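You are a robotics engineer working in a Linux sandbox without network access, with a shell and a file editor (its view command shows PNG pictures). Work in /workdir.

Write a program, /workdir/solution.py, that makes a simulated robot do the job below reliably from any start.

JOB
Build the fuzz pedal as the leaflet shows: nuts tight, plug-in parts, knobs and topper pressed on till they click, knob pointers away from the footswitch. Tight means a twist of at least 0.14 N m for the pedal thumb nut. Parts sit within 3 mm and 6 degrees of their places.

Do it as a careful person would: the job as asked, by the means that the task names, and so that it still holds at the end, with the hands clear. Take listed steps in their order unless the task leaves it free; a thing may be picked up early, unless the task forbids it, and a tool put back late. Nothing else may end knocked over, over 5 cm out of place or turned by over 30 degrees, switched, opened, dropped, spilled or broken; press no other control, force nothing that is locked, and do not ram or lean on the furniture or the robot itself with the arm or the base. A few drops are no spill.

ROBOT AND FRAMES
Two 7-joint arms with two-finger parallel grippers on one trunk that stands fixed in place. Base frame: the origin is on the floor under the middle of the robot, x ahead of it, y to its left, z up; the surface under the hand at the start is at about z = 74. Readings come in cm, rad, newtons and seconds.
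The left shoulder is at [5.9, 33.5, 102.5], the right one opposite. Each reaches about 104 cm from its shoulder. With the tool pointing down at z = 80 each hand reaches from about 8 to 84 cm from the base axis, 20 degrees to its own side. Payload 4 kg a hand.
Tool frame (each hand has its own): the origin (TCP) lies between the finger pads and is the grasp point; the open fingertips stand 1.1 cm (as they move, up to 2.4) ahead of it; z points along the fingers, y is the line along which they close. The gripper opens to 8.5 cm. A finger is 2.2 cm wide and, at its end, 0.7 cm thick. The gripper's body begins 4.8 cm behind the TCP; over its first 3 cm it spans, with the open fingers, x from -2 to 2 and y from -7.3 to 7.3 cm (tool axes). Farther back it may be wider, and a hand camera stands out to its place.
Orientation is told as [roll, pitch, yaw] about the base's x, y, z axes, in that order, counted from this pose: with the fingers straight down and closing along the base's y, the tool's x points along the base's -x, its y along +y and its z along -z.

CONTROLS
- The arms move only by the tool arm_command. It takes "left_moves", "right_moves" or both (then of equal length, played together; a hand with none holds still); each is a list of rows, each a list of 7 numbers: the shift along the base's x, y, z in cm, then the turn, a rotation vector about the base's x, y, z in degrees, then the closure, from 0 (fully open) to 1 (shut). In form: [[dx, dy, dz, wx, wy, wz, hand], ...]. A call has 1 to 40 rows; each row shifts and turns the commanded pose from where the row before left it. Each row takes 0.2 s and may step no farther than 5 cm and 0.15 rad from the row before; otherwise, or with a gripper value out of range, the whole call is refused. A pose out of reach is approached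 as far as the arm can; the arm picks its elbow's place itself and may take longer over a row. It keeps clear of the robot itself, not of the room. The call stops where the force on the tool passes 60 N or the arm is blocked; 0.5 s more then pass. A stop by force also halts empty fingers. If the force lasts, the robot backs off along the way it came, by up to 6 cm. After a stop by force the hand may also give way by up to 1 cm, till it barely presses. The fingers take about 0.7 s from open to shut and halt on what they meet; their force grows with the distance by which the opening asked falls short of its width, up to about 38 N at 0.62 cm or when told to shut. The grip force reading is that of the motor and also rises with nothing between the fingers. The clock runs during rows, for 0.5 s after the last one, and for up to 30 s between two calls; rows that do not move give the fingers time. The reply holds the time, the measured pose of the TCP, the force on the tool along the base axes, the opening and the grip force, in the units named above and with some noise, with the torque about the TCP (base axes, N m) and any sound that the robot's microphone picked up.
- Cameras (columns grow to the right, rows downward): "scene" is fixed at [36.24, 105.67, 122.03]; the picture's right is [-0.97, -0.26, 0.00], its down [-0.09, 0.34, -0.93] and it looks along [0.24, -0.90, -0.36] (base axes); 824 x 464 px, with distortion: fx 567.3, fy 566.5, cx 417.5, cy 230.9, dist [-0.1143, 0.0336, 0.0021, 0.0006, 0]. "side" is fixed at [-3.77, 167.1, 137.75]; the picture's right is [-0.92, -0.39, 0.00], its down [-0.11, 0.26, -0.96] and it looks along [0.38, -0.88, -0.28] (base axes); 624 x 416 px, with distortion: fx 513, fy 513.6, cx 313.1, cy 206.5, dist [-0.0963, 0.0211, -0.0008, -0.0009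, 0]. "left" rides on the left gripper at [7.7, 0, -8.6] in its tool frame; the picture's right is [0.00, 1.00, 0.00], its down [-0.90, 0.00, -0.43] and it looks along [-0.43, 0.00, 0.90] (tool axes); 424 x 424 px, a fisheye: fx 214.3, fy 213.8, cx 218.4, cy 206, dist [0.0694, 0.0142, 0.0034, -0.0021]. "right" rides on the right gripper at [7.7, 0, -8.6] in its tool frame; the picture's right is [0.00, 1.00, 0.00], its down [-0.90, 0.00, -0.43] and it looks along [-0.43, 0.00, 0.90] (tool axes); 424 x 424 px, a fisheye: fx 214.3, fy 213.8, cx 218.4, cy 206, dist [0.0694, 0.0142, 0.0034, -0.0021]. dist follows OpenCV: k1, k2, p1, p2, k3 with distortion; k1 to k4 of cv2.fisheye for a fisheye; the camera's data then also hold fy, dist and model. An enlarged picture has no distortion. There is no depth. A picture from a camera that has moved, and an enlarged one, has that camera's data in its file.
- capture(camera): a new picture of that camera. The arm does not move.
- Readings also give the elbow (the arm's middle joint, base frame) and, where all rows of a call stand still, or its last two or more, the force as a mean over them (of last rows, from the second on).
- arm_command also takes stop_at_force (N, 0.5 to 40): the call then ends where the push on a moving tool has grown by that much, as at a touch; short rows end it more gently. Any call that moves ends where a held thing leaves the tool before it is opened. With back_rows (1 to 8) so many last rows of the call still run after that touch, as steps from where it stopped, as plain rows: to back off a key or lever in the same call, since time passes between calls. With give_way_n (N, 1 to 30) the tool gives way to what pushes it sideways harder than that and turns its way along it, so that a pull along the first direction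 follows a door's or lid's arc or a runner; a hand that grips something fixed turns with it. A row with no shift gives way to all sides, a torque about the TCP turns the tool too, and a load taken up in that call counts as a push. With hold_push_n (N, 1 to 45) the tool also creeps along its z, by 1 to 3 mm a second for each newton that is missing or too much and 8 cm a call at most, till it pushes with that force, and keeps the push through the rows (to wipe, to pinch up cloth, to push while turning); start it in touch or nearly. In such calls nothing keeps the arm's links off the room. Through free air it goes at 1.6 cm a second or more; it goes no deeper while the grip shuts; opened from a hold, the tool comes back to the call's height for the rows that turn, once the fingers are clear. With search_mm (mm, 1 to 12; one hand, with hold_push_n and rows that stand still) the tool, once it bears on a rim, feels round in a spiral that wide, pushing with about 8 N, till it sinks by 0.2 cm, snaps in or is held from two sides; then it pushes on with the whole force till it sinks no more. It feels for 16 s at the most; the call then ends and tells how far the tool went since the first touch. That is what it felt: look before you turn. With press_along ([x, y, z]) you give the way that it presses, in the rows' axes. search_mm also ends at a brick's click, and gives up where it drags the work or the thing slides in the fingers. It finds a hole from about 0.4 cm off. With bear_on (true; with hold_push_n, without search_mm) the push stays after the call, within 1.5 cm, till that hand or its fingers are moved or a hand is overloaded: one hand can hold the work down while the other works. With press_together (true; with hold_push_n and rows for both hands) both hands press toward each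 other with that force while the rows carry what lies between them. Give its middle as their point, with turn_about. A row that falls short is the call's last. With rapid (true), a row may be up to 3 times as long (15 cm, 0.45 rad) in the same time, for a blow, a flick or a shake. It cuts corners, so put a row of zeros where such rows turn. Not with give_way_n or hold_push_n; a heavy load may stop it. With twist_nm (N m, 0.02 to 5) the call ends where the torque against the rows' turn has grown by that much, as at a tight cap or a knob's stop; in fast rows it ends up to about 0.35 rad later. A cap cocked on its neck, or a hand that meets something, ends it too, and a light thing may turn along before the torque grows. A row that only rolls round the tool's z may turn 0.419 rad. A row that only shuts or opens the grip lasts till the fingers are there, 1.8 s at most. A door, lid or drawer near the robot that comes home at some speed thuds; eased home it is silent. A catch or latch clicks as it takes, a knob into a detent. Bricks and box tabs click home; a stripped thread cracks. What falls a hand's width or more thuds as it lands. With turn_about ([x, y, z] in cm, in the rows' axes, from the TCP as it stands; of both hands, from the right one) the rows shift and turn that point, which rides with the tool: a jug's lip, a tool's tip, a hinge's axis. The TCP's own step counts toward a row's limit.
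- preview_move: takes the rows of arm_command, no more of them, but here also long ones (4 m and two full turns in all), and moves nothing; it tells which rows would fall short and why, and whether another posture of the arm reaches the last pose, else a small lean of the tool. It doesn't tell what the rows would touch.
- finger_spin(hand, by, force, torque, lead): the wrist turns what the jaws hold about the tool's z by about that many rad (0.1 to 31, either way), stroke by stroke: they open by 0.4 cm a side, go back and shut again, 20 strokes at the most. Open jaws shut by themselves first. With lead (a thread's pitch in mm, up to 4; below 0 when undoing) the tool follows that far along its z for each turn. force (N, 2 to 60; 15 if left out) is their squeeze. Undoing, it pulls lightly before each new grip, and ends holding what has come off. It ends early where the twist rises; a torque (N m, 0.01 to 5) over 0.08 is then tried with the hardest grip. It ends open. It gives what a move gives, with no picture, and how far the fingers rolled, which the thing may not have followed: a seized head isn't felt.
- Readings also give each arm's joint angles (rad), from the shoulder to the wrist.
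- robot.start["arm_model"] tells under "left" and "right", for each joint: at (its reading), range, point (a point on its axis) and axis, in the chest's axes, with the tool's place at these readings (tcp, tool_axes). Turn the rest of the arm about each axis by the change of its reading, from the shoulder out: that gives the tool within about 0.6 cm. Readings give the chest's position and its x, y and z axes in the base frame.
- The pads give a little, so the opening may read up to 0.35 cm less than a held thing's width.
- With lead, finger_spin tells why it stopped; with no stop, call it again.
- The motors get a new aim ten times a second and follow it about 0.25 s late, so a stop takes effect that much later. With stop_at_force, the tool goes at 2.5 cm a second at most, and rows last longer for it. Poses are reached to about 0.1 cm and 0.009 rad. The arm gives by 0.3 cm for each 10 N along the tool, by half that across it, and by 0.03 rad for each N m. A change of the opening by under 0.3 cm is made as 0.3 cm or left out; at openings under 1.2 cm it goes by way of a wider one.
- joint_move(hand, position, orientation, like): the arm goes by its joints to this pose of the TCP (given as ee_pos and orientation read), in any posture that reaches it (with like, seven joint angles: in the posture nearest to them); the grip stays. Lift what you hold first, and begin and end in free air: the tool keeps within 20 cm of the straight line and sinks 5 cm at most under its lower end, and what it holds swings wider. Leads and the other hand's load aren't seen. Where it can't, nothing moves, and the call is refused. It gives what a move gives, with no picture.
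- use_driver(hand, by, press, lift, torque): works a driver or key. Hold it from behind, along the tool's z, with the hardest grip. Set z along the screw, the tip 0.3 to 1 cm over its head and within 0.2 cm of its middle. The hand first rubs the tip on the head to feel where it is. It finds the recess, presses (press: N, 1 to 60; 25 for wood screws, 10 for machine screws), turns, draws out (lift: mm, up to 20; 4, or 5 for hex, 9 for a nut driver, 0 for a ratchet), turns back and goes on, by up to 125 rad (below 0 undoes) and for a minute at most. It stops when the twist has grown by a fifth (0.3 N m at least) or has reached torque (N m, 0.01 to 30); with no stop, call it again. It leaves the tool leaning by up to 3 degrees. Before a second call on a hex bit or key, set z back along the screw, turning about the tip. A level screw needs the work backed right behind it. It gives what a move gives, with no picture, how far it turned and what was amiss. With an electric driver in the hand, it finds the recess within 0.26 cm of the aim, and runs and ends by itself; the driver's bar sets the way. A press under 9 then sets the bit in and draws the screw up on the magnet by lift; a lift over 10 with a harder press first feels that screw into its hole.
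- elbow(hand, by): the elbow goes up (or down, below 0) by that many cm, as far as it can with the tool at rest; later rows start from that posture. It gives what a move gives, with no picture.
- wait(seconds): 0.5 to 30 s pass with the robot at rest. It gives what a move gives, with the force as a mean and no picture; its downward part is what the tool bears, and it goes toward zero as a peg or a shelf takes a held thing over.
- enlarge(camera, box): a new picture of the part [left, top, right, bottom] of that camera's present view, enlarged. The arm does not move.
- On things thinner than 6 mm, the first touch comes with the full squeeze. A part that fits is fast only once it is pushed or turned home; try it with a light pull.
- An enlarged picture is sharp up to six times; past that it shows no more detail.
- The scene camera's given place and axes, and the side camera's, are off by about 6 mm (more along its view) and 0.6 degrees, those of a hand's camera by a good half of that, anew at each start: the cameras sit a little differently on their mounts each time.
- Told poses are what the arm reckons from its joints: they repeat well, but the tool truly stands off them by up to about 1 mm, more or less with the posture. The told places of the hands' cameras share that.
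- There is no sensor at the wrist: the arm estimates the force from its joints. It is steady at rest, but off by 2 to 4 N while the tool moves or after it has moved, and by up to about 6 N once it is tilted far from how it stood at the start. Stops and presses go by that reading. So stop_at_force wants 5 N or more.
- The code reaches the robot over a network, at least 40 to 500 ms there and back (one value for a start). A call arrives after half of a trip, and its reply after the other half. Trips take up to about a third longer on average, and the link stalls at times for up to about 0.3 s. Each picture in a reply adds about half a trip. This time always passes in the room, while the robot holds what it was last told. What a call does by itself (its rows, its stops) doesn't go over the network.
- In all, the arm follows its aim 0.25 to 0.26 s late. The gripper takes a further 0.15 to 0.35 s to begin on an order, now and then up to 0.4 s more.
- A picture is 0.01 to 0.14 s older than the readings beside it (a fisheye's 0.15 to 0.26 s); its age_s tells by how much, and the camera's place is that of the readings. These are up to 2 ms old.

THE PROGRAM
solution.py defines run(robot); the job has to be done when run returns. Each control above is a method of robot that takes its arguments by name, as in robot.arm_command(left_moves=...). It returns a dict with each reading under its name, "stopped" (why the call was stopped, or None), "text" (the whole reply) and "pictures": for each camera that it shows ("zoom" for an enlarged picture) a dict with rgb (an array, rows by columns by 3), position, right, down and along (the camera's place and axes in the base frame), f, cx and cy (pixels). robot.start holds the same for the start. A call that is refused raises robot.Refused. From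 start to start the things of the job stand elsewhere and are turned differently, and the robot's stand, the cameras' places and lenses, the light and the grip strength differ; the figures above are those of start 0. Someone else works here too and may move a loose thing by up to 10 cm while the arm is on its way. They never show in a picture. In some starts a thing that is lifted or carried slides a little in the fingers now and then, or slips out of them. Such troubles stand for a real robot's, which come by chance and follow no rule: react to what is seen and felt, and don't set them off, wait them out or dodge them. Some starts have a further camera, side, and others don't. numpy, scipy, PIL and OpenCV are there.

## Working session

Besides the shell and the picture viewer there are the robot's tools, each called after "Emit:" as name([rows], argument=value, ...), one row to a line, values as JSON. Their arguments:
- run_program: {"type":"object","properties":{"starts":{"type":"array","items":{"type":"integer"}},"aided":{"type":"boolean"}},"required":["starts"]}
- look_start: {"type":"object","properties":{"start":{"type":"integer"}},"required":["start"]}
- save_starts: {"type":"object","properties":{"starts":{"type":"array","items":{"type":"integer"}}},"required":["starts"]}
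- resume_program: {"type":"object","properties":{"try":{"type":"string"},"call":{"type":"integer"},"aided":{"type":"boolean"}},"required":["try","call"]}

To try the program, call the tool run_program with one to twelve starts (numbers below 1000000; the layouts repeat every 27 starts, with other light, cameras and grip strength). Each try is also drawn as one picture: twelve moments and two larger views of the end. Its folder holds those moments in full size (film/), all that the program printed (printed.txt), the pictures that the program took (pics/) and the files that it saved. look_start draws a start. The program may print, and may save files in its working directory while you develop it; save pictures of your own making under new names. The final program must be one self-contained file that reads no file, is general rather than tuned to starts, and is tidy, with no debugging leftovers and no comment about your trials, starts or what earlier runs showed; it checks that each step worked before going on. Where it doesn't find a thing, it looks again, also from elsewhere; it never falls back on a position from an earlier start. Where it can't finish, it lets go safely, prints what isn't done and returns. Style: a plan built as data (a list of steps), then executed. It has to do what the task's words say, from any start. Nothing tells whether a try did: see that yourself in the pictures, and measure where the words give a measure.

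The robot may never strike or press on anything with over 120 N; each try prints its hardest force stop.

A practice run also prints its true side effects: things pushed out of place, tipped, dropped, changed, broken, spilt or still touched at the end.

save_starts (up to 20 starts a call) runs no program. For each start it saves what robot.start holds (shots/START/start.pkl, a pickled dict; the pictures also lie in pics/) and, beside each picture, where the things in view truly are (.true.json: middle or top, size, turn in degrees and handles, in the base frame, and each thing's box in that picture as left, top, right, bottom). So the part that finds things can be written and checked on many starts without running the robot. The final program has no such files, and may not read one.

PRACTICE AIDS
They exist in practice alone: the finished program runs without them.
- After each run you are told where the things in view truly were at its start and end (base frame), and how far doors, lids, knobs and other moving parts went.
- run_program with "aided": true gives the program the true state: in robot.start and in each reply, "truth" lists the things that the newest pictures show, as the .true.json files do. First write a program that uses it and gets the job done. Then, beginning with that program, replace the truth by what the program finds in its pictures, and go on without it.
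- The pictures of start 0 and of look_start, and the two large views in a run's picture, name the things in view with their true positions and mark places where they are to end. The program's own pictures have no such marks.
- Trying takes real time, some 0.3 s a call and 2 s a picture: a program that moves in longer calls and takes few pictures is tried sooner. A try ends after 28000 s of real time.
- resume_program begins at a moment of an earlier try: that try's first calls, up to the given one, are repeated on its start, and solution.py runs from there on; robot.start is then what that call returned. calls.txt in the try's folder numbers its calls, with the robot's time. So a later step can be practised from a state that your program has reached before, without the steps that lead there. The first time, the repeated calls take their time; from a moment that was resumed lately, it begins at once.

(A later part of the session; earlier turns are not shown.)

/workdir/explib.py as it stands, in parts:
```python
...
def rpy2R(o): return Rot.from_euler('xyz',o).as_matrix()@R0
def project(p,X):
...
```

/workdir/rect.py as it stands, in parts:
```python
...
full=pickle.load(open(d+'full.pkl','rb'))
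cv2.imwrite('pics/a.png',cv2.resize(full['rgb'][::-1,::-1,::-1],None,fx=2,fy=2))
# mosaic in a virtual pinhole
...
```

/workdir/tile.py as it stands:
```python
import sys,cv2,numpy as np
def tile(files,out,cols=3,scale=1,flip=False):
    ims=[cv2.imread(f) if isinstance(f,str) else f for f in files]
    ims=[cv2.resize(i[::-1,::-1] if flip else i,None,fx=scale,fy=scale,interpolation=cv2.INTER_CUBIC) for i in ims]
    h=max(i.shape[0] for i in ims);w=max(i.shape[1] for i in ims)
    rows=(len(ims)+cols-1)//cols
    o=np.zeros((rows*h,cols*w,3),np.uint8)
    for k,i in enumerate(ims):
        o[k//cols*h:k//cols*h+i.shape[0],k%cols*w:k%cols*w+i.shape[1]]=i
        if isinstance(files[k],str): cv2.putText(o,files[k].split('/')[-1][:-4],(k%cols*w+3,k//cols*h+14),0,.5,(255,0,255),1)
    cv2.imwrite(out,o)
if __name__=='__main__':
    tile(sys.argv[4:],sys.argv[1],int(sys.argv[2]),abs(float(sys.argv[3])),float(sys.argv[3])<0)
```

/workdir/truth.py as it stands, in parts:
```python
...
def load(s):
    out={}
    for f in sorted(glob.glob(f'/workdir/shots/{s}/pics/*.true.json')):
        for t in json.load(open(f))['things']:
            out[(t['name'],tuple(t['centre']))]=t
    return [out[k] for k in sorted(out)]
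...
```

```bash
cd /workdir; cat > g.py <<'E'
import pickle,numpy as np,cv2,glob
from explib import project
from tile import tile
d=sorted(glob.glob('runs/*_start0'))[-1]+'/'
ims=[]
for k in range(4):
    p=pickle.load(open(d+f'g{k}.pkl','rb'));t,R,w=pickle.load(open(d+f'g{k}_pose.pkl','rb'))
    S=28
    a,z=np.meshgrid(np.arange(-10*S,13*S)/S,np.arange(-21*S,4*S)/S)
    X=t+a[...,None]*R[:,0 if k==0 else 1]+z[...,None]*R[:,2]
    uv=project(p,X.reshape(-1,3)).reshape(*a.shape,2).astype(np.float32)
    im=cv2.remap(p['rgb'][...,::-1].copy(),uv[...,0],uv[...,1],cv2.INTER_CUBIC)
    im=(255*(im/255.)**.55).astype(np.uint8)
    for i in range(-10,13,2):
        cv2.line(im,((i+10)*S,0),((i+10)*S,1000),(0,255,255),1);cv2.putText(im,str(i),((i+10)*S,12),0,.45,(0,0,255))
    for i in range(-20,4,2):
        cv2.line(im,(0,(i+21)*S),(1000,(i+21)*S),(0,255,255),1);cv2.putText(im,str(i),(0,(i+21)*S),0,.45,(0,0,255))
    ims.append(im)
tile(ims[:3],'pics/a.png',3)
E
python3 g.py
```

```text
(no output)
```

View /workdir/pics/a.png

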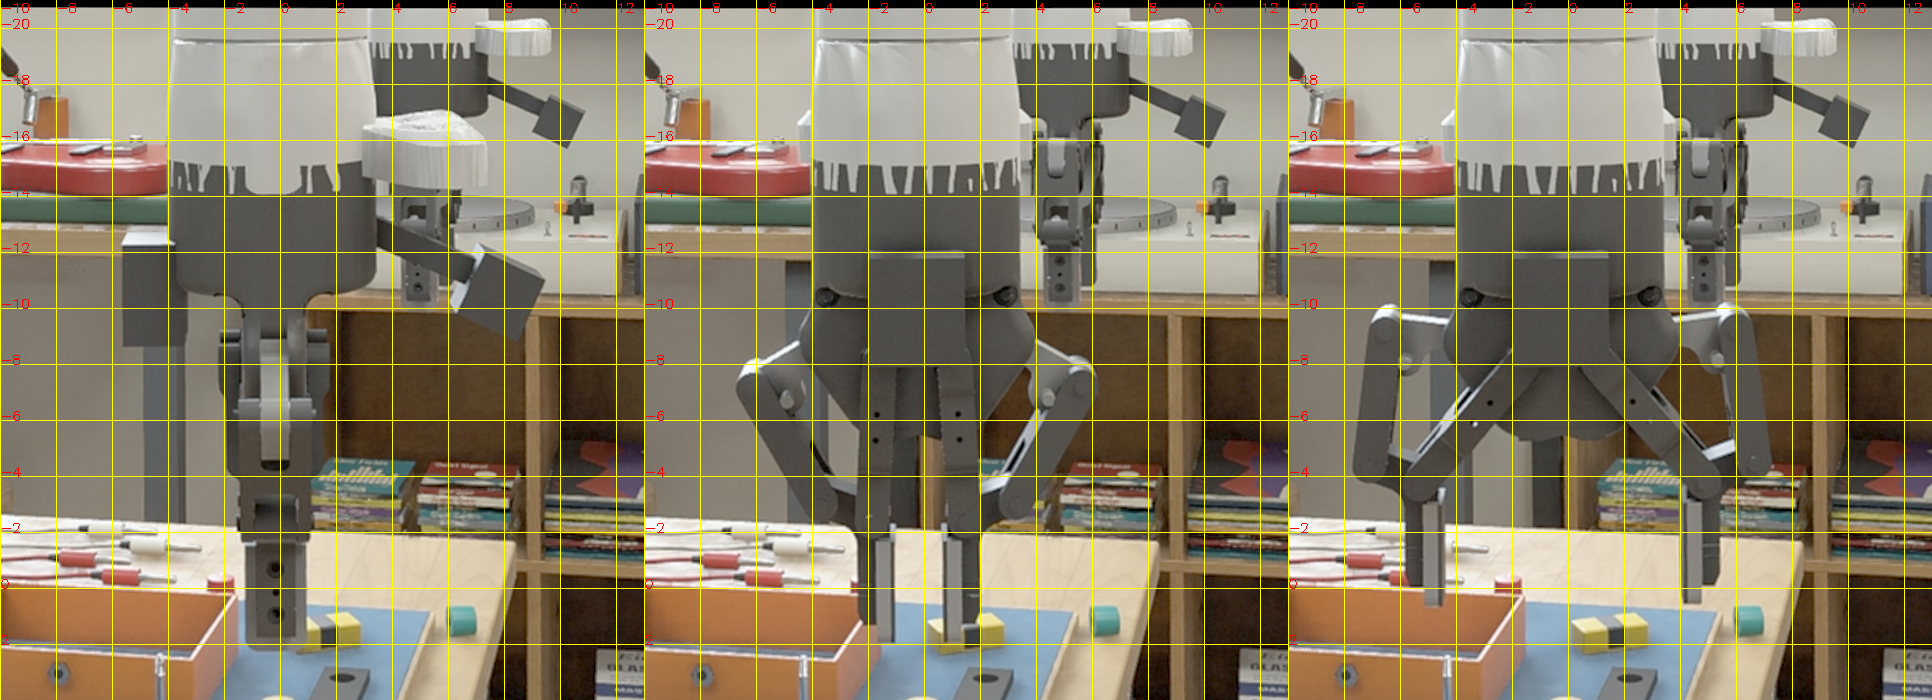

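```bash
cd /workdir
python3 - <<'E'
import pickle,numpy as np,glob
from explib import rpy2R
np.set_printoptions(precision=4,suppress=True,linewidth=160)
for s in range(8):
    d=pickle.load(open(f'shots/{s}/start.pkl','rb'))
    for h in('left','right'):
        p=d['pictures'][h];m=d['arm_model'][h]
        R=np.array(m['tool_axes']).T;t=np.array(d[h+'_ee_pos'])
        print(s,h,R.T@(np.array(p['position'])-t),R.T@p['right'],R.T@p['along'],p['cx'],p['cy'],p['fy'],np.array(m['tcp'])+d['chest position']-t)
E
```

```text
0 left [ 7.6371  0.0844 -8.5739] [-0.0002  1.     -0.002 ] [-0.4287  0.0017  0.9035] 218.4 206.0 213.8 [ 0.01  0.01 -0.01]
0 right [ 7.7262 -0.0596 -8.6032] [-0.0001  1.     -0.0022] [-0.429   0.002   0.9034] 218.4 206.0 213.8 [-0.02 -0.01 -0.02]
1 left [ 7.5799 -0.1169 -8.58  ] [-0.0006  1.     -0.0014] [-0.4306  0.001   0.9025] 218.4 206.0 213.8 [ 0.01  0.   -0.01]
1 right [ 7.717   0.0558 -8.6109] [-0.0007  1.     -0.0013] [-0.4309  0.0007  0.9024] 218.4 206.0 213.8 [0. 0. 0.]
2 left [ 7.5657  0.0402 -8.5638] [ 0.0001  1.     -0.0014] [-0.4303  0.0013  0.9027] 218.4 206.0 213.8 [-0.01  0.01  0.  ]
2 right [ 7.7457 -0.0236 -8.6039] [ 0.0004  1.     -0.0011] [-0.4302  0.0012  0.9027] 218.4 206.0 213.8 [-0.01  0.   -0.  ]
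3 left [ 7.5606 -0.0572 -8.5883] [-0.0009  1.     -0.0005] [-0.4315  0.      0.9021] 218.4 206.0 213.8 [ 0.    0.01 -0.01]
3 right [ 7.7354  0.0308 -8.6331] [-0.0007  1.     -0.0001] [-0.4315 -0.0002  0.9021] 218.4 206.0 213.8 [0.   0.02 0.01]
4 left [ 7.6072  0.0013 -8.5814] [0.0006 1.     0.0002] [-0.4311  0.      0.9023] 218.4 206.0 213.8 [ 0.01  0.   -0.02]
4 right [ 7.734   0.0209 -8.6254] [ 0.0005  1.     -0.0002] [-0.431   0.0005  0.9024] 218.4 206.0 213.8 [0.01 0.02 0.01]
5 left [ 7.6746  0.1054 -8.593 ] [-0.0011  1.      0.0009] [-0.4294 -0.0013  0.9032] 218.4 206.0 213.8 [-0.03 -0.01 -0.01]
5 right [ 7.7234 -0.0733 -8.5869] [-0.0015  1.      0.0008] [-0.4292 -0.0014  0.9032] 218.4 206.0 213.8 [-0.02 -0.04 -0.04]
6 left [ 7.7169  0.147  -8.5837] [-0.0004  1.     -0.    ] [-0.4303 -0.0002  0.9027] 218.4 206.0 213.8 [ 0.   -0.01  0.01]
6 right [ 7.6617 -0.0471 -8.6485] [-0.0003  1.      0.0003] [-0.4306 -0.0004  0.9025] 218.4 206.0 213.8 [ 0.01 -0.01  0.02]
7 left [ 7.7148  0.0973 -8.6047] [-0.0008  1.     -0.0007] [-0.4297  0.0003  0.9031] 218.4 206.0 213.8 [ 0.    0.03 -0.01]
7 right [ 7.6631 -0.0565 -8.6362] [-0.0011  1.     -0.0006] [-0.4295 -0.      0.9031] 218.4 206.0 213.8 [-0.01  0.02  0.  ]
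```

```bash
cd /workdir; python3 - <<'E'
import pickle,numpy as np,glob,re
from explib import rpy2R
np.set_printoptions(precision=4,suppress=True,linewidth=160)
L=open('runs/007_start0/printed.txt').read().split('\n')
rows=[L[10+2*k] for k in range(8)]+[L[26],L[28]]
for k,l in enumerate(rows):
    a=[eval(x) for x in re.findall(r'\[[^\]]*\]',l)]
    p=pickle.load(open(f'runs/007_start0/cal{k}.pkl','rb'))
    R=rpy2R(a[1]);t=np.array(a[0])
    print(k,R.T@(np.array(p['position'])-t),R.T@p['right'],R.T@p['along'],p['position'],p['f'],p['cx'],p['cy'])
for n in '0 0.4 0.8 1 z0.8 z1'.split():
    p=pickle.load(open(f'runs/007_start0/fing{n}.pkl','rb'));print(p['position'],p['along'],p['right'],p['f'],p['cx'],p['cy'])
E
```

```text
0 [ 7.6328  0.0872 -8.6051] [-0.001   1.     -0.0017] [-0.4281  0.0011  0.9038] [64.35 14.53 99.58] 387.5 212.8 272.1
1 [ 7.5776  0.0336 -8.5752] [-0.0005  1.0001 -0.0025] [-0.4311  0.0021  0.9024] [66.73  9.05 99.57] 387.5 212.8 272.1
2 [ 7.619   0.0035 -8.5748] [-0.0012  1.     -0.0006] [-0.4327  0.      0.9015] [72.17  6.89 99.58] 387.5 212.8 272.1
3 [ 7.6624 -0.0753 -8.5799] [-0.0012  1.     -0.0006] [-0.4328 -0.      0.9015] [77.67  9.41 99.61] 387.5 212.8 272.1
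4 [ 7.7162 -0.0616 -8.5904] [-0.0003  1.      0.0019] [-0.4318 -0.0018  0.902 ] [79.74 15.01 99.56] 387.5 212.8 272.1
5 [ 7.7756 -0.0454 -8.5689] [0.0004 1.     0.0023] [-0.4301 -0.0018  0.9028] [77.03 20.37 99.57] 387.5 212.8 272.1
6 [ 7.7755  0.0209 -8.59  ] [0.0002 0.9999 0.0014] [-0.4289 -0.0012  0.9033] [71.4  22.29 99.62] 387.5 212.8 272.1
7 [ 7.6817  0.1023 -8.5998] [-0.0012  1.     -0.    ] [-0.428  -0.0006  0.9037] [66.11 19.48 99.57] 387.5 212.8 272.1
8 [ 7.6779 -0.0933 -8.5919] [-0.0003  1.      0.0011] [-0.4314 -0.0011  0.9023] [79.38 13.86 99.  ] 387.5 212.8 272.1
9 [ 7.6695 -0.0973 -8.5876] [-0.0016  1.     -0.0004] [-0.4328 -0.0004  0.9015] [80.3  14.45 97.52] 387.5 212.8 272.1
[54.38 20.16 98.62] [ 0.4278  0.0013 -0.9039] [0.0026 1.     0.0026] 386.7 212.8 114.5
[54.38 20.15 98.62] [ 0.4278  0.0012 -0.9039] [0.0027 1.     0.0026] 386.7 212.8 114.5
[54.38 20.16 98.62] [ 0.4278  0.0012 -0.9039] [0.0027 1.     0.0026] 386.7 212.8 114.5
[54.38 20.16 98.62] [ 0.4278  0.0012 -0.9039] [0.0026 1.     0.0026] 386.7 212.8 114.5
[54.38 20.15 98.62] [ 0.4278  0.0012 -0.9039] [0.0027 1.     0.0026] 1221.7 214.2 -80.2
[54.38 20.16 98.62] [ 0.4278  0.0012 -0.9039] [0.0027 1.     0.0026] 1221.7 214.2 -80.2
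```

```bash
mkdir -p /workdir/src; cd /workdir; cat > src/p00_head.py <<'E'
"""Builds the fuzz pedal of the leaflet with two arms and their hand cameras.

Lengths are in cm and angles in rad. A pose is a 4 x 4 matrix. A part's own z points up as it
sits in the pedal; the pedal's own x points from the footswitch to the knobs.
"""
import itertools
from dataclasses import dataclass, field

import cv2
import numpy as np
from scipy import ndimage
from scipy.spatial.transform import Rotation

X, Y, Z = np.eye(3)
DEG = np.pi / 180


# ---------------------------------------------------------------------------- poses

def unit(v):
    v = np.asarray(v, float)
    return v / np.maximum(np.linalg.norm(v, axis=-1, keepdims=True), 1e-9)


def rot(vector):
    return cv2.Rodrigues(np.asarray(vector, float))[0]


def rotvec(matrix):
    return Rotation.from_matrix(matrix[:3, :3]).as_rotvec()


def pose(position=(0, 0, 0), axes=None):
    out = np.eye(4)
    out[:3, 3] = position
    if axes is not None:
        out[:3, :3] = axes
    return out


def inv(T):
    return pose(-T[:3, :3].T @ T[:3, 3], T[:3, :3].T)


def at(T, points):
    return np.asarray(points, float) @ T[:3, :3].T + T[:3, 3]


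def shifted(T, shift):
    return pose(T[:3, 3] + shift, T[:3, :3])


def turned(T, vector, about):
    R = rot(vector)
    return pose(about + R @ (T[:3, 3] - about), R @ T[:3, :3])


def angle(a, b):
    return float(np.arccos(np.clip(unit(a) @ unit(b), -1, 1)))


def turn_between(a, b):
    """The shortest turn that takes direction a to direction b, as a rotation vector."""
    axis = np.cross(a, b)
    if np.linalg.norm(axis) < 1e-8:
        axis = np.cross(a, X if abs(unit(a)[0]) < 0.9 else Y)
    return unit(axis) * angle(a, b)


def heading(yaw):
    return np.array([np.cos(yaw), np.sin(yaw), 0.0])


def yaw_of(v):
    return float(np.arctan2(v[1], v[0]))


def wrap(a):
    return (a + np.pi) % (2 * np.pi) - np.pi


def flat(v):
    return np.array([v[0], v[1], 0.0])


def level(T):
    return pose(T[:3, 3], rot(turn_between(T[:3, 2], Z)) @ T[:3, :3])


def gap(a, b):
    return float(np.linalg.norm(a[:3, 3] - b[:3, 3]))

E
cat > src/p10_shapes.py <<'E'

# ---------------------------------------------------------------------------- shapes

class Ring:
    """A circle on a face that looks up (side 1) or down (side -1)."""

    def __init__(self, radius, z, xy=(0, 0), side=1):
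        self.radius, self.middle, self.side = radius, np.array([*xy, z], float), side

    def edges(self, eye, step):
        if (eye[2] - self.middle[2]) * self.side < 0.1 * np.linalg.norm(eye - self.middle):
            return []
        out, along = circle(self.radius, step)
        return [(self.middle + self.radius * out, along)]


class Stroke:
    """A straight line on a face with the given normal, or seen from all sides."""

    def __init__(self, a, b, normal=None):
        self.a, self.b, self.normal = np.array(a, float), np.array(b, float), normal

    def edges(self, eye, step):
        if self.normal is not None and unit(eye - self.a) @ self.normal < 0.1:
            return []
        return [line(self.a, self.b, step)]


class Cone:
    """An upright cylinder or blunt cone; rims tells which of (lower, upper) rim make an edge."""

    def __init__(self, radius, z0, z1, xy=(0, 0), top=None, rims=(True, True), sides=True):
        self.radii = (radius, radius if top is None else top)
        self.z, self.xy, self.rims, self.sides = (z0, z1), np.array([*xy, 0.0]), rims, sides

    def edges(self, eye, step):
        rel = eye - self.xy
        slope = (self.radii[0] - self.radii[1]) / (self.z[1] - self.z[0])
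        reach = self.radii[0] - slope * (rel[2] - self.z[0])
        found = []
        for radius, z, side, wanted in zip(self.radii, self.z, (-1, 1), self.rims):
            if wanted:
                out, along = circle(radius, step)
                seen = (out @ rel > reach) | ((rel[2] - z) * side > 0)
                found.append((self.xy + radius * out[seen] + z * Z, along[seen]))
        if self.sides and np.hypot(*rel[:2]) > abs(reach):
            for sign in (-1, 1):
                out = heading(yaw_of(rel) + sign * np.arccos(reach / np.hypot(*rel[:2])))
                found.append(line(*(self.xy + r * out + z * Z for r, z in zip(self.radii, self.z)), step))
        return found

    def hides(self, points, eye, grow):
        p, d = points - self.xy, eye - points
        radius = (max(self.radii) if grow > 0 else min(self.radii)) + grow
        a = np.maximum((d[:, :2] ** 2).sum(1), 1e-9)
        mid = -(p[:, :2] * d[:, :2]).sum(1) / a
        square = mid ** 2 - ((p[:, :2] ** 2).sum(1) - radius ** 2) / a
        half = np.sqrt(np.maximum(square, 0))
        t = (np.array([[self.z[0] - grow], [self.z[1] + grow]]) - p[:, 2]) / (d[:, 2] + 1e-9)
        return np.maximum(np.maximum(mid - half, t.min(0)), 0) < np.minimum(np.minimum(mid + half, t.max(0)), 1)

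    def skin(self, step):
        rows = []
        for s in np.linspace(0, 1, int((self.z[1] - self.z[0]) / step) + 2):
            radius = self.radii[0] + s * (self.radii[1] - self.radii[0])
            rows.append(self.xy + radius * circle(radius, step)[0] + (self.z[0] + s * (self.z[1] - self.z[0])) * Z)
        return np.concatenate(rows + [[self.xy + z * Z for z in self.z]])


class Box:
    """A block along the axes; skip names the faces (axis, end) whose edges are not looked for."""

    def __init__(self, xs, ys, zs, skip=()):
        self.ends = np.sort(np.array([xs, ys, zs], float), axis=1).T
        self.skip = skip

    def edges(self, eye, step):
        facing = [eye < self.ends[0], eye > self.ends[1]]
        found = []
        for (i, j), a, b in itertools.product([(0, 1), (0, 2), (1, 2)], (0, 1), (0, 1)):
            if (facing[a][i] or facing[b][j]) and (i, a) not in self.skip and (j, b) not in self.skip:
                ends = self.ends.copy()
                ends[:, i], ends[:, j] = self.ends[a, i], self.ends[b, j]
                found.append(line(*ends, step))
        return found

    def hides(self, points, eye, grow):
        t = ((self.ends + [[-grow], [grow]])[:, None] - points) / (eye - points + 1e-9)
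        return np.maximum(t.min(0).max(1), 0) < np.minimum(t.max(0).min(1), 1)

    def skin(self, step):
        grids = [np.linspace(a, b, int((b - a) / step) + 2) for a, b in self.ends.T]
        points = np.stack(np.meshgrid(*grids), -1).reshape(-1, 3)
        return points[np.isclose(points[:, None], self.ends).any((1, 2))]


def circle(radius, step):
    a = np.linspace(0, 2 * np.pi, max(10, int(2 * np.pi * radius / step)), endpoint=False)
    return np.stack([np.cos(a), np.sin(a), 0 * a], 1), np.stack([-np.sin(a), np.cos(a), 0 * a], 1)


def line(a, b, step):
    length = np.linalg.norm(b - a)
    count = max(1, int(length / max(step, np.sqrt(length * step) / 4)))
    s = (np.arange(count) + 0.5) / count
    return a + s[:, None] * (b - a), np.tile((b - a) / length, (count, 1))


class Shape:
    """Solids that have edges and hide things, marks that only have edges, and plain bulk."""

    def __init__(self, solids=(), marks=(), bulk=(), step=0.1):
        self.drawn, self.solid, self.step = [*solids, *marks], [*solids, *bulk], step
        self.skin = np.concatenate([s.skin(0.35) for s in self.solid]) if self.solid else np.zeros((0, 3))

    def hides(self, points, eye, grow):
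        hidden = np.zeros(len(points), bool)
        for solid in self.solid:
            hidden |= solid.hides(points, eye, grow)
        return hidden

    def edges(self, eye, coarse=1):
        found = [e for item in self.drawn for e in item.edges(eye, self.step * coarse)]
        if not found:
            return np.zeros((0, 3)), np.zeros((0, 3))
        points, along = (np.concatenate(column) for column in zip(*found))
        seen = ~self.hides(points, eye, -0.015)
        return points[seen], along[seen]

E
cat > src/p20_fit.py <<'E'

# ---------------------------------------------------------------------------- fitting shapes to pictures

class View:
    """An enlarged picture of a hand camera, with the poses of the camera and the tool."""

    def __init__(self, picture, camera, tool, opening):
        self.rgb, self.camera, self.tool, self.opening = picture["rgb"], camera, tool, opening
        self.f, self.centre = picture["f"], np.array([picture["cx"], picture["cy"]])
        self.size = np.array(self.rgb.shape[1::-1])
        self.image = cv2.GaussianBlur(np.sqrt(self.rgb.astype(np.float32) + 8) * 20, (0, 0), 0.9)
        self.screens = [(gripper_shape(opening), tool)]

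    @property
    def eye(self):
        return self.camera[:3, 3]

    def pixels(self, points):
        p = (points - self.eye) @ self.camera[:3, :3]
        return self.f * p[..., :2] / np.maximum(p[..., 2:], 0.1) + self.centre

    def rays(self, pixels):
        p = (np.asarray(pixels, float) - self.centre) / self.f
        return unit(np.concatenate([p, np.ones_like(p[..., :1])], -1) @ self.camera[:3, :3].T)

    def on_level(self, pixels, z):
        d = self.rays(pixels)
        return self.eye + d * (z - self.eye[2]) / d[..., 2:]

    def sample(self, pixels, image=None):
        grid = np.asarray(pixels, np.float32).reshape(len(pixels), -1, 2)
        out = cv2.remap(self.image if image is None else image, grid, None, cv2.INTER_LINEAR,
                        borderMode=cv2.BORDER_REPLICATE)
        return out.reshape(*pixels.shape[:-1], -1)

    def shows(self, points, margin=4):
        uv = self.pixels(points)
        seen = ((uv > margin) & (uv < self.size - margin)).all(-1)
        for shape, T in self.screens:
            back = inv(T)
            seen &= ~shape.hides(at(back, points), at(back, self.eye), 0.04)
        return seen

    def outline(self, shape, T, coarse=1):
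        """The shape's visible edge points: in space, in the picture, and their normals in the picture."""
        points, along = shape.edges(at(inv(T), self.eye), coarse)
        points, along = at(T, points), along @ T[:3, :3].T
        uv = self.pixels(points)
        tangent = self.pixels(points + 0.01 * along) - uv
        seen = self.shows(points)
        return points[seen], uv[seen], unit(tangent[seen] @ [[0, 1], [-1, 0]])

    def find_edges(self, uv, normals, reach):
        """For each point, how far along its normal the likeliest edge lies, and its contrast."""
        steps = np.arange(-int(reach) - 2, int(reach) + 3.0)
        tangents = normals @ [[0, 1], [-1, 0]]
        strip = uv[:, None] + steps[:, None] * normals[:, None]
        profile = sum(self.sample(strip + s * tangents[:, None]) for s in (-1.5, 0, 1.5)) / 3
        slope = np.linalg.norm(profile[:, 2:] - profile[:, :-2], axis=2) / 2
        mid, before, after = slope[:, 1:-1], slope[:, :-2], slope[:, 2:]
        peak = (mid >= before) & (mid > after)
        worth = peak * mid / (mid + 2 * FAINT) * np.exp(-(steps[2:-2] / reach) ** 2)
        rows, best = np.arange(len(uv)), worth.argmax(1)
        m, b, a = mid[rows, best], before[rows, best], after[rows, best]
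        offset = steps[2:-2][best] + np.clip((a - b) / (4 * m - 2 * a - 2 * b + 1e-6), -0.5, 0.5)
        return offset, m * peak[rows, best]

    def motion(self, points, normals):
        """How many pixels each point goes along its normal for a shift by 1 cm along x, y and z."""
        p = (points - self.eye) @ self.camera[:3, :3]
        inward = -(normals * p[:, :2]).sum(1, keepdims=True) / p[:, 2:]
        return self.f / p[:, 2:] * np.concatenate([normals, inward], 1) @ self.camera[:3, :3].T


FAINT = 4.0


@dataclass
class Fit:
    pose: np.ndarray
    score: float
    points: int


def firmness(contrast):
    return contrast ** 2 / (contrast ** 2 + FAINT ** 2)


def match(view, shape, T, reach):
    """Edge matches of a shape in a view: points, their motion, their misses in pixels, their weights."""
    points, uv, normals = view.outline(shape, T)
    if not len(points):
        return points, points, np.zeros(0), np.zeros(0)
    miss, contrast = view.find_edges(uv, normals, reach)
    return points, view.motion(points, normals), miss, firmness(contrast)


def fit(views, shape, T, reach=0.2, slack=(1, 1, 1, 1, 1, 1), prior=None):
    """Moves the shape till its edges lie on the pictures' edges.

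    reach is how far off (cm) it may be at first; slack is how far it may differ from the prior
    along and about x, y and z.
    """
    prior = T if prior is None else prior
    scale = np.mean([v.f / np.linalg.norm(v.eye - T[:3, 3]) for v in views])
    stiffness = np.diag(16 / np.square(slack))
    for pixels in np.geomspace(max(reach * scale, 3), 2, 7):
        points, motion, miss, firm = map(np.concatenate, zip(*(match(v, shape, T, pixels) for v in views)))
        J = np.concatenate([motion, np.cross(points - T[:3, 3], motion)], 1)
        off = np.concatenate([prior[:3, 3] - T[:3, 3], rotvec(prior[:3, :3] @ T[:3, :3].T)])
        step = np.zeros(6)
        for width in (0.6, 0.4, 0.3):
            weight = firm / (1 + ((miss - J @ step) / max(width * pixels, 0.8)) ** 2) ** 2
            H = J.T @ (J * weight[:, None]) + stiffness
            step = np.linalg.solve(H, J.T @ (weight * miss) + stiffness @ off)
        T = pose(T[:3, 3] + step[:3], rot(step[3:]) @ T[:3, :3])
    return Fit(T, *agreement(views, shape, T))


def agreement(views, shape, T):
    """The share of the shape's visible edge points that lie on an edge, and how many are visible."""
    _, _, miss, firm = map(np.concatenate, zip(*(match(v, shape, T, 3) for v in views)))
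    return float((firm * np.exp(-(miss / 1.8) ** 2)).sum() / max(len(miss), 1)), len(miss)

E
cat > src/p15_models.py <<'E'

# ---------------------------------------------------------------------------- the gripper

PAD_HALF = 1.1
FULL_OPENING = 8.53


def tip_of(opening):
    """How far the fingertips stand ahead of the TCP; they swing on links 5.75 cm long."""
    return float(np.sqrt(5.75 ** 2 - (opening / 2 - 0.57) ** 2) - 3.3)


def gripper_boxes(opening):
    tip, inner = tip_of(opening), opening / 2
    boxes = [Box((-2, 2), (-4.2, 4.2), (-4.8, -10)), Box((-3.8, 3.8), (-3.8, 3.8), (-9.8, -20)),
             Box((-5.6, -3), (-1.7, 1.7), (-8, -12.2)), Box((6, 8.8), (-1.4, 1.4), (-8.4, -12)),
             Box((3, 9.8), (-1.4, 1.4), (-9.6, -13)), Box((0, 7.7), (-4.6, 4.6), (-13.8, -17)),
             Box((-4.8, 4.8), (-4.8, 4.8), (-20, -36))]
    for s in (-1, 1):
        boxes += [Box((-PAD_HALF, PAD_HALF), (s * inner, s * (inner + 0.68)), (tip, tip - 3.8)),
                  Box((-0.85, 0.85), (s * (inner + 0.6), s * (inner + 1.35)), (tip - 0.65, tip - 3.8)),
                  Box((-1.4, 1.4), (s * (inner + 0.1), s * (inner + 2.2)), (tip - 3.7, tip - 5)),
                  Box((-1.7, 1.7), (s * (inner + 0.1), s * (inner + 3.5)), (tip - 4.4, tip - 6.5)),
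                  Box((-2, 2), (s * min(inner + 0.05, 1.5), s * (6.4 + opening / 8)), (tip - 6, -10))]
    return boxes


def gripper_shape(opening):
    shape = Shape()
    shape.solid = gripper_boxes(opening)[7:] + gripper_boxes(opening)[:1]
    return shape

E
cat > build.py <<'E'
import glob,sys,os
def text(extra=None):
    t=''.join(open(f).read() for f in sorted(glob.glob('/workdir/src/p*.py')))
    return t
if __name__=='__main__':
    t=text()
    open('/workdir/lib.py','w').write(t)
    if len(sys.argv)>1:
        for a in sys.argv[1:]:
            if a!='final': t+='\n\n'+open(a).read()
        open('/workdir/solution.py','w').write(t.rstrip()+'\n')
E
python3 build.py
cat > dv.py <<'E'
from lib import *
import pickle,glob
from tile import tile
np.set_printoptions(precision=3,suppress=True,linewidth=170)
def told(p):
    R=np.stack([p['right'],p['down'],p['along']],1);u,_,vt=np.linalg.svd(R)
    return pose(p['position'],u@vt)
NOM=pose([7.69,0,-8.59],np.stack([[0,1,0],unit([-.9027,0,-.4303]),unit([-.4303,0,.9027])],1))
def oldview(f,opening=8.53,fix=np.eye(4)):
    p=pickle.load(open(f,'rb'));c=told(p)
    return View(p,c@fix,c@inv(NOM),opening)
def draw(v,items,scale=2,crop=None,gamma=.8):
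    im=cv2.resize((255*(v.rgb[...,::-1]/255.)**gamma).astype(np.uint8),None,fx=scale,fy=scale,interpolation=cv2.INTER_CUBIC)
    allp=[]
    for k,(s,T) in enumerate(items):
        _,uv,_=v.outline(s,T)
        for u in (uv+.5)*scale-.5:
            cv2.circle(im,tuple(int(round(a*16)) for a in u),12,[(255,0,255),(0,255,255),(0,0,255),(255,255,0)][k%4],-1,cv2.LINE_AA,4);allp.append(u)
    if crop and allp:
        c=((np.min(allp,0)+np.max(allp,0))/2).astype(int)
        im=cv2.getRectSubPix(im,(crop,crop),(float(c[0]),float(c[1])))
    return im
E
cat > t1.py <<'E'
from dv import *
import re
from explib import rpy2R
B=Shape([Box((-8.1,8.1),(-6.1,6.1),(-.16,0),skip=[(2,0)])],[Ring(.32,0,(a,b)) for a in(-7,7) for b in(-5,5)],step=.12)
ims=[]
for k in range(8):
    v=oldview(f'runs/007_start0/cal{k}.pkl')
    r=fit([v],B,pose([74,14.5,76.15]),.6,(5,5,5,1,1,1))
    r=fit([v],B,r.pose,.2,(5,5,5,1,1,1))
    print(k,r.pose[:3,3],rotvec(r.pose)/DEG,r.score)
    if k in(0,4):ims.append(draw(v,[(B,r.pose)]))
tile(ims,'pics/a.png',2)
E
python3 t1.py
```

```text
0 [73.72  14.242 75.816] [ 0.17   0.475 -0.024] 0.9329287445763759
1 [73.999 14.217 75.827] [-0.241  0.454 -0.033] 0.9261660870915664
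2 [74.233 14.321 75.873] [-0.278  0.113 -0.082] 0.9199068548473291
3 [74.286 14.626 75.878] [-0.163 -0.194 -0.028] 0.9028940489223448
4 [74.125 14.849 75.885] [ 0.191 -0.214 -0.031] 0.8952324326079889
5 [73.841 14.943 75.813] [ 0.501 -0.028 -0.045] 0.9086330646988775
6 [73.598 14.765 75.83 ] [ 0.526  0.256 -0.025] 0.9282662672461381
7 [73.581 14.472 75.808] [ 0.455  0.469 -0.018] 0.9372487106369167
```

View /workdir/pics/a.png

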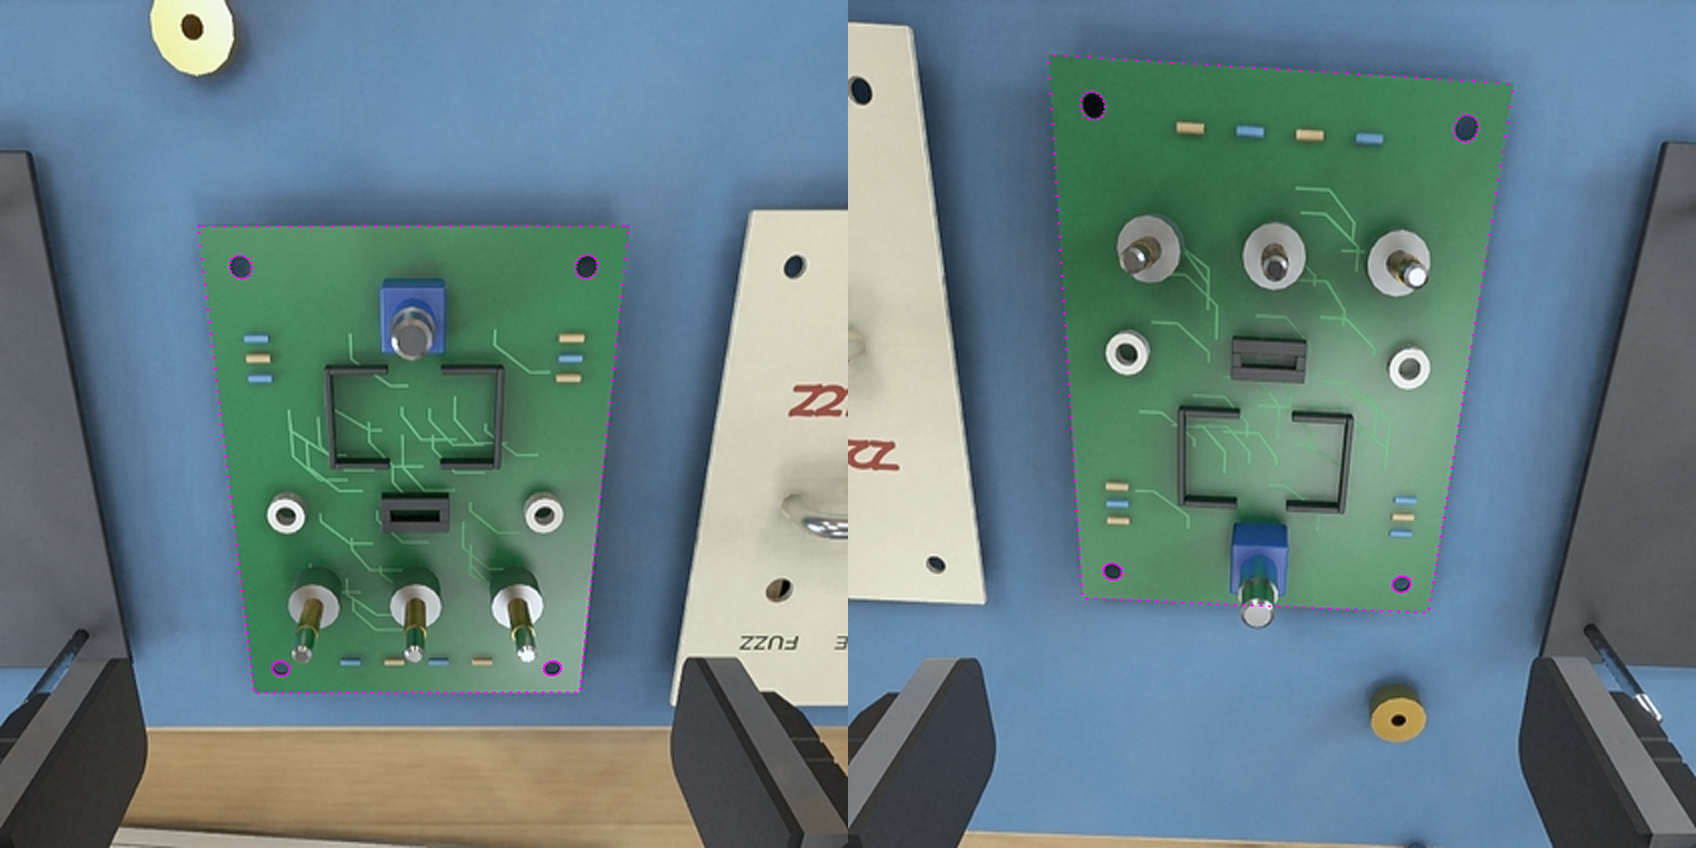

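```bash
cd /workdir; cat > t2.py <<'E'
from dv import *
import re
from explib import rpy2R
from scipy.optimize import least_squares
B=Shape([Box((-8.1,8.1),(-6.1,6.1),(-.16,0),skip=[(2,0)])],[Ring(.32,0,(a,b)) for a in(-7,7) for b in(-5,5)],step=.12)
L=open('runs/007_start0/printed.txt').read().split('\n')
rows=[L[10+2*k] for k in range(8)]+[L[26]]
def d6(x):return pose(x[:3],rot(x[3:]))
def calib(V,tools,shape,T0):
    x=np.zeros(12)
    for reach in(14,8,4,3,2,2):
        M=[]
        for v,t in zip(V,tools):
            v.camera=t@d6(x[:6])@NOM;T=T0@d6(x[6:])
            P,uv,n=v.outline(shape,T);m,c=v.find_edges(uv,n,reach)
            M.append((at(inv(T),P),uv+m[:,None]*n,n,firmness(c)))
        def res(x):
            r=[]
            for v,t,(P,uv,n,w) in zip(V,tools,M):
                v.camera=t@d6(x[:6])@NOM
                r.append(((v.pixels(at(T0@d6(x[6:]),P))-uv)*n).sum(1)*w)
            return np.concatenate(r+[x[:3]/.3])
        s=least_squares(res,x,loss='cauchy',f_scale=reach/4);x=s.x
    print('mount',x[:3],x[3:6]/DEG,'board',(T0@d6(x[6:]))[:3,3],x[9:]/DEG,'mad',np.median(abs(s.fun)))
    return x
if __name__=='__main__':
  for chain in('cam','tcp'):
   for n in(8,9):
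    V=[oldview(f'runs/007_start0/cal{k}.pkl') for k in range(n)]
    tools=[v.tool for v in V]
    if chain=='tcp':
        tools=[]
        for l in rows[:n]:
            a=[eval(x) for x in re.findall(r'\[[^\]]*\]',l)];tools.append(pose(a[0],rpy2R(a[1])))
    print(chain,n);x=calib(V,tools,B,pose([74,14.5,76.0]))
  ims=[]
  for n,w in(('0',8.53),('z0.8',1.72),('0.4',5.12)):
    v=oldview(f'runs/007_start0/fing{n}.pkl',w);v.tool=np.eye(4);v.camera=d6(x[:6])@NOM;v.screens=[]
    t=tip_of(w)
    S=Shape([Box((-1.1,1.1),(s*w/2,s*(w/2+.65)),(t,t-3.75)) for s in(-1,1)])
    r=fit([v],S,np.eye(4),.3,(1,1,1,1e-4,1e-4,1e-4));print(r.pose[:3,3],r.score)
    ims.append(draw(v,[(S,r.pose)],gamma=.5))
  tile(ims[:2],'pics/a.png',2)
E
python3 t2.py
```

```text
cam 8
mount [-0.137  0.256 -3.573] [-0.127 -0.353  1.789] board [73.93  14.489 79.412] [ 0.201  0.247 -1.836] mad 0.1686320069019049
cam 9
mount [-0.144  0.258 -0.345] [-0.145 -0.298 -0.022] board [73.931 14.559 76.181] [ 0.182  0.258 -0.022] mad 0.18251854252263436
tcp 8
mount [-0.125  0.288 -1.534] [-0.03  -0.431  1.089] board [73.929 14.398 77.381] [ 0.062  0.056 -1.096] mad 0.14951214194173185
tcp 9
mount [-0.127  0.288 -0.328] [-0.045 -0.407  0.031] board [73.932 14.434 76.174] [ 0.062  0.056 -0.04 ] mad 0.15311504968137113
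[ 0.002  0.003 -0.004] 0.7539457024263706
[ 0.04   0.009 -0.056] 0.7662610419968541
[ 0.015  0.002 -0.019] 0.7235476007551003
```

View /workdir/pics/a.png

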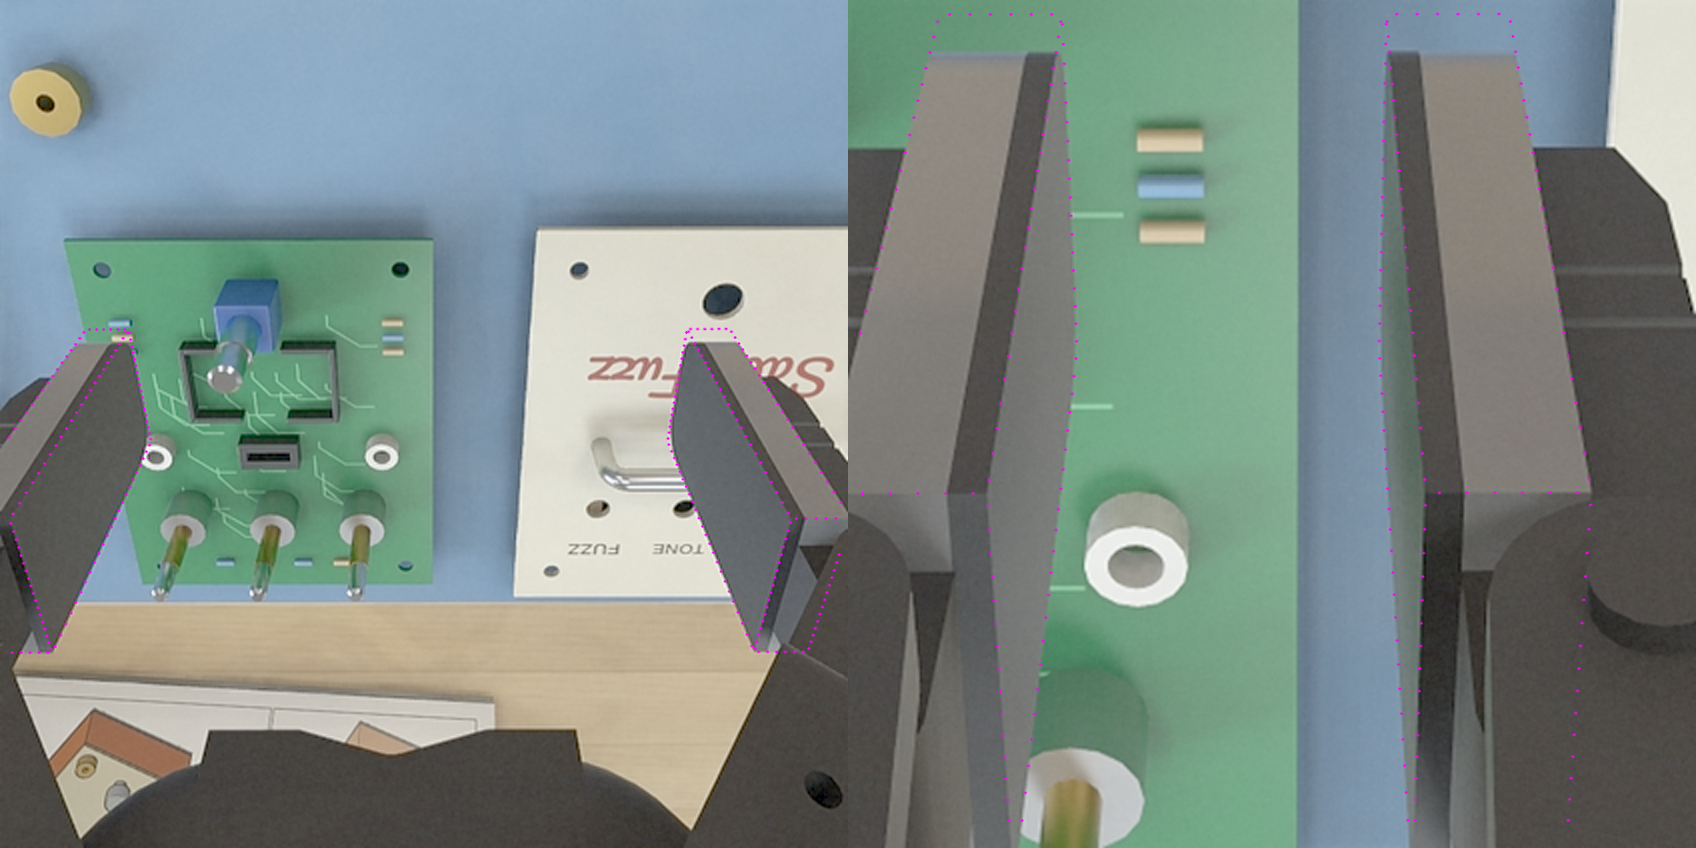

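```bash
cd /workdir
cat > t3.py <<'E'
from dv import *
from scipy.optimize import least_squares
B=Shape([Box((-8.1,8.1),(-6.1,6.1),(-.16,0),skip=[(2,0)])],[Ring(.32,0,(a,b)) for a in(-7,7) for b in(-5,5)],step=.12)
def anchor(v,S,T0,reach=.6):
    r=fit([v],S,T0,reach,(5,5,5,1,1,1));r=fit([v],S,r.pose,.15,(5,5,5,1,1,1))
    back=inv(r.pose);v.camera=back@v.camera;v.screens=[(s,back@T) for s,T in v.screens];return r
def dims(V,make,x0,reach=5,T=np.eye(4)):
    x=np.array(x0,float)
    for reach in(reach,reach,3,2,2,2):
        S=make(*x);rows=[];rhs=[];W=[]
        for v in V:
            P,uv,n=v.outline(S,T)
            if not len(P):continue
            m,c=v.find_edges(uv,n,reach);J=[]
            for i in range(len(x)):
                y=x.copy();y[i]+=.004;_,u2,_=v.outline(make(*y),T)
                j=np.linalg.norm(u2[None]-uv[:,None],axis=2).argmin(1)
                J.append(np.clip(((u2[j]-uv)*n).sum(1)/.004,-300,300))
            rows.append(np.array(J).T);rhs.append(m);W.append(firmness(c))
        J,m,w=map(np.concatenate,(rows,rhs,W));d=np.zeros(len(x))
        for _ in range(3):
            ww=w/(1+((m-J@d)/(reach*.4))**2)**2
            d=np.linalg.solve(J.T@(J*ww[:,None])+100*np.eye(len(x)),J.T@(ww*m))
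        x+=d
    return x,round(agreement(V,make(*x),T)[0],2)
if __name__=='__main__':
  V=[oldview(f'runs/007_start0/cal{k}.pkl') for k in range(8)]+[oldview(f'runs/006_start0/board{k}.pkl') for k in'AB']
  for v in V:anchor(v,B,pose([74,14.5,76]))
  print('hole',dims(V,lambda r,a,b:Shape([],[Ring(r,0,(a*i,b*j)) for i in(-1,1) for j in(-1,1)]),[.32,7,5]))
  print('sock',dims(V,lambda x,y,h,R,r:Shape([Cone(R,0,h,(x,y*j)) for j in(-1,1)],[Ring(r,h,(x,y*j)) for j in(-1,1)]),[1.3,4.2,.5,.6,.33],8))
  print('pot',dims(V,lambda x,y,h,R:Shape([Cone(R,0,h,(x,y*j),rims=(0,1),sides=False) for j in(-1,0,1)]),[4.5,3.4,1.1,.85],8))
  print('shaft',dims(V,lambda x,y,h,R:Shape([Cone(R,3.3,h,(x,y*j),rims=(0,1)) for j in(-1,0,1)]),[4.5,3.4,4.5,.3],8))
  print('fs',dims(V,lambda x,h,R:Shape([Box((x-R,x+R),(-R,R),(0,h))]),[-5,1.7,.85],8))
  print('fst',dims(V,lambda x,h,R:Shape([Cone(R,3.3,h,(x,0),rims=(0,1))]),[-5,4.5,.5],8))
  print('mod',dims(V,lambda x,h,a,b:Shape([Box((x-a,x+a),(-b,b),(0,h))]),[1.3,.5,.55,1.1],8))
  print('bat',dims(V,lambda x,h,a,b:Shape([Box((x-a,x+a),(j*b,j*(b+.25)),(0,h)) for j in(-1,1)]),[-1.8,.6,1.6,2.5],8))
E
python3 t3.py
```

```text
hole (array([0.291, 7.006, 5.006]), 0.89)
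sock (array([0.939, 4.178, 0.505, 0.451, 0.303]), 0.48)
pot (array([4.245, 3.411, 1.088, 0.781]), 0.32)
shaft (array([4.531, 3.495, 4.571, 0.37 ]), 0.18)
fs (array([-5.104,  1.78 ,  0.876]), 0.44)
fst (array([-4.993,  4.42 ,  0.419]), 0.38)
mod (array([1.287, 0.56 , 0.458, 1.104]), 0.47)
bat (array([-1.825,  0.583,  1.62 ,  2.491]), 0.51)
```

```bash
cd /workdir; cat > t4.py <<'E'
from t3 import *
V=[oldview(f'runs/007_start0/cal{k}.pkl') for k in range(8)]+[oldview(f'runs/006_start0/board{k}.pkl') for k in'AB']
for v in V:anchor(v,B,pose([74,14.5,76]))
def ortho(v,z,xs,ys,S=40):
    a,b=np.meshgrid(np.arange(ys[1]*S,ys[0]*S,-1)/S,np.arange(xs[1]*S,xs[0]*S,-1)/S)
    return v.sample(v.pixels(np.stack([b,a,0*a+z],-1)),v.rgb)[...,::-1]
def grid(im,xs,ys,S=40):
    im=(255*(im/255.)**.7).astype(np.uint8).copy()
    for i in range(xs[0],xs[1]+1):cv2.line(im,(0,(xs[1]-i)*S),(8,(xs[1]-i)*S),(0,255,255),1);cv2.putText(im,str(i),(10,(xs[1]-i)*S+4),0,.4,(0,255,255))
    for i in range(ys[0],ys[1]+1):
        cv2.putText(im,str(i),((ys[1]-i)*S-4,12),0,.4,(0,255,255))
        for j in range(xs[0],xs[1]+1):cv2.circle(im,((ys[1]-i)*S,(xs[1]-j)*S),1,(255,0,255),-1)
    return im
if __name__=='__main__':
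  ims=[grid(np.mean([ortho(v,z,(-7,7),(-5,5)) for v in V[:8]],0),(-7,7),(-5,5)) for z in(.55,1.1,1.8,4.5)]
  tile(ims,'pics/a.png',4)
E
python3 t4.py
```

```text
(no output)
```

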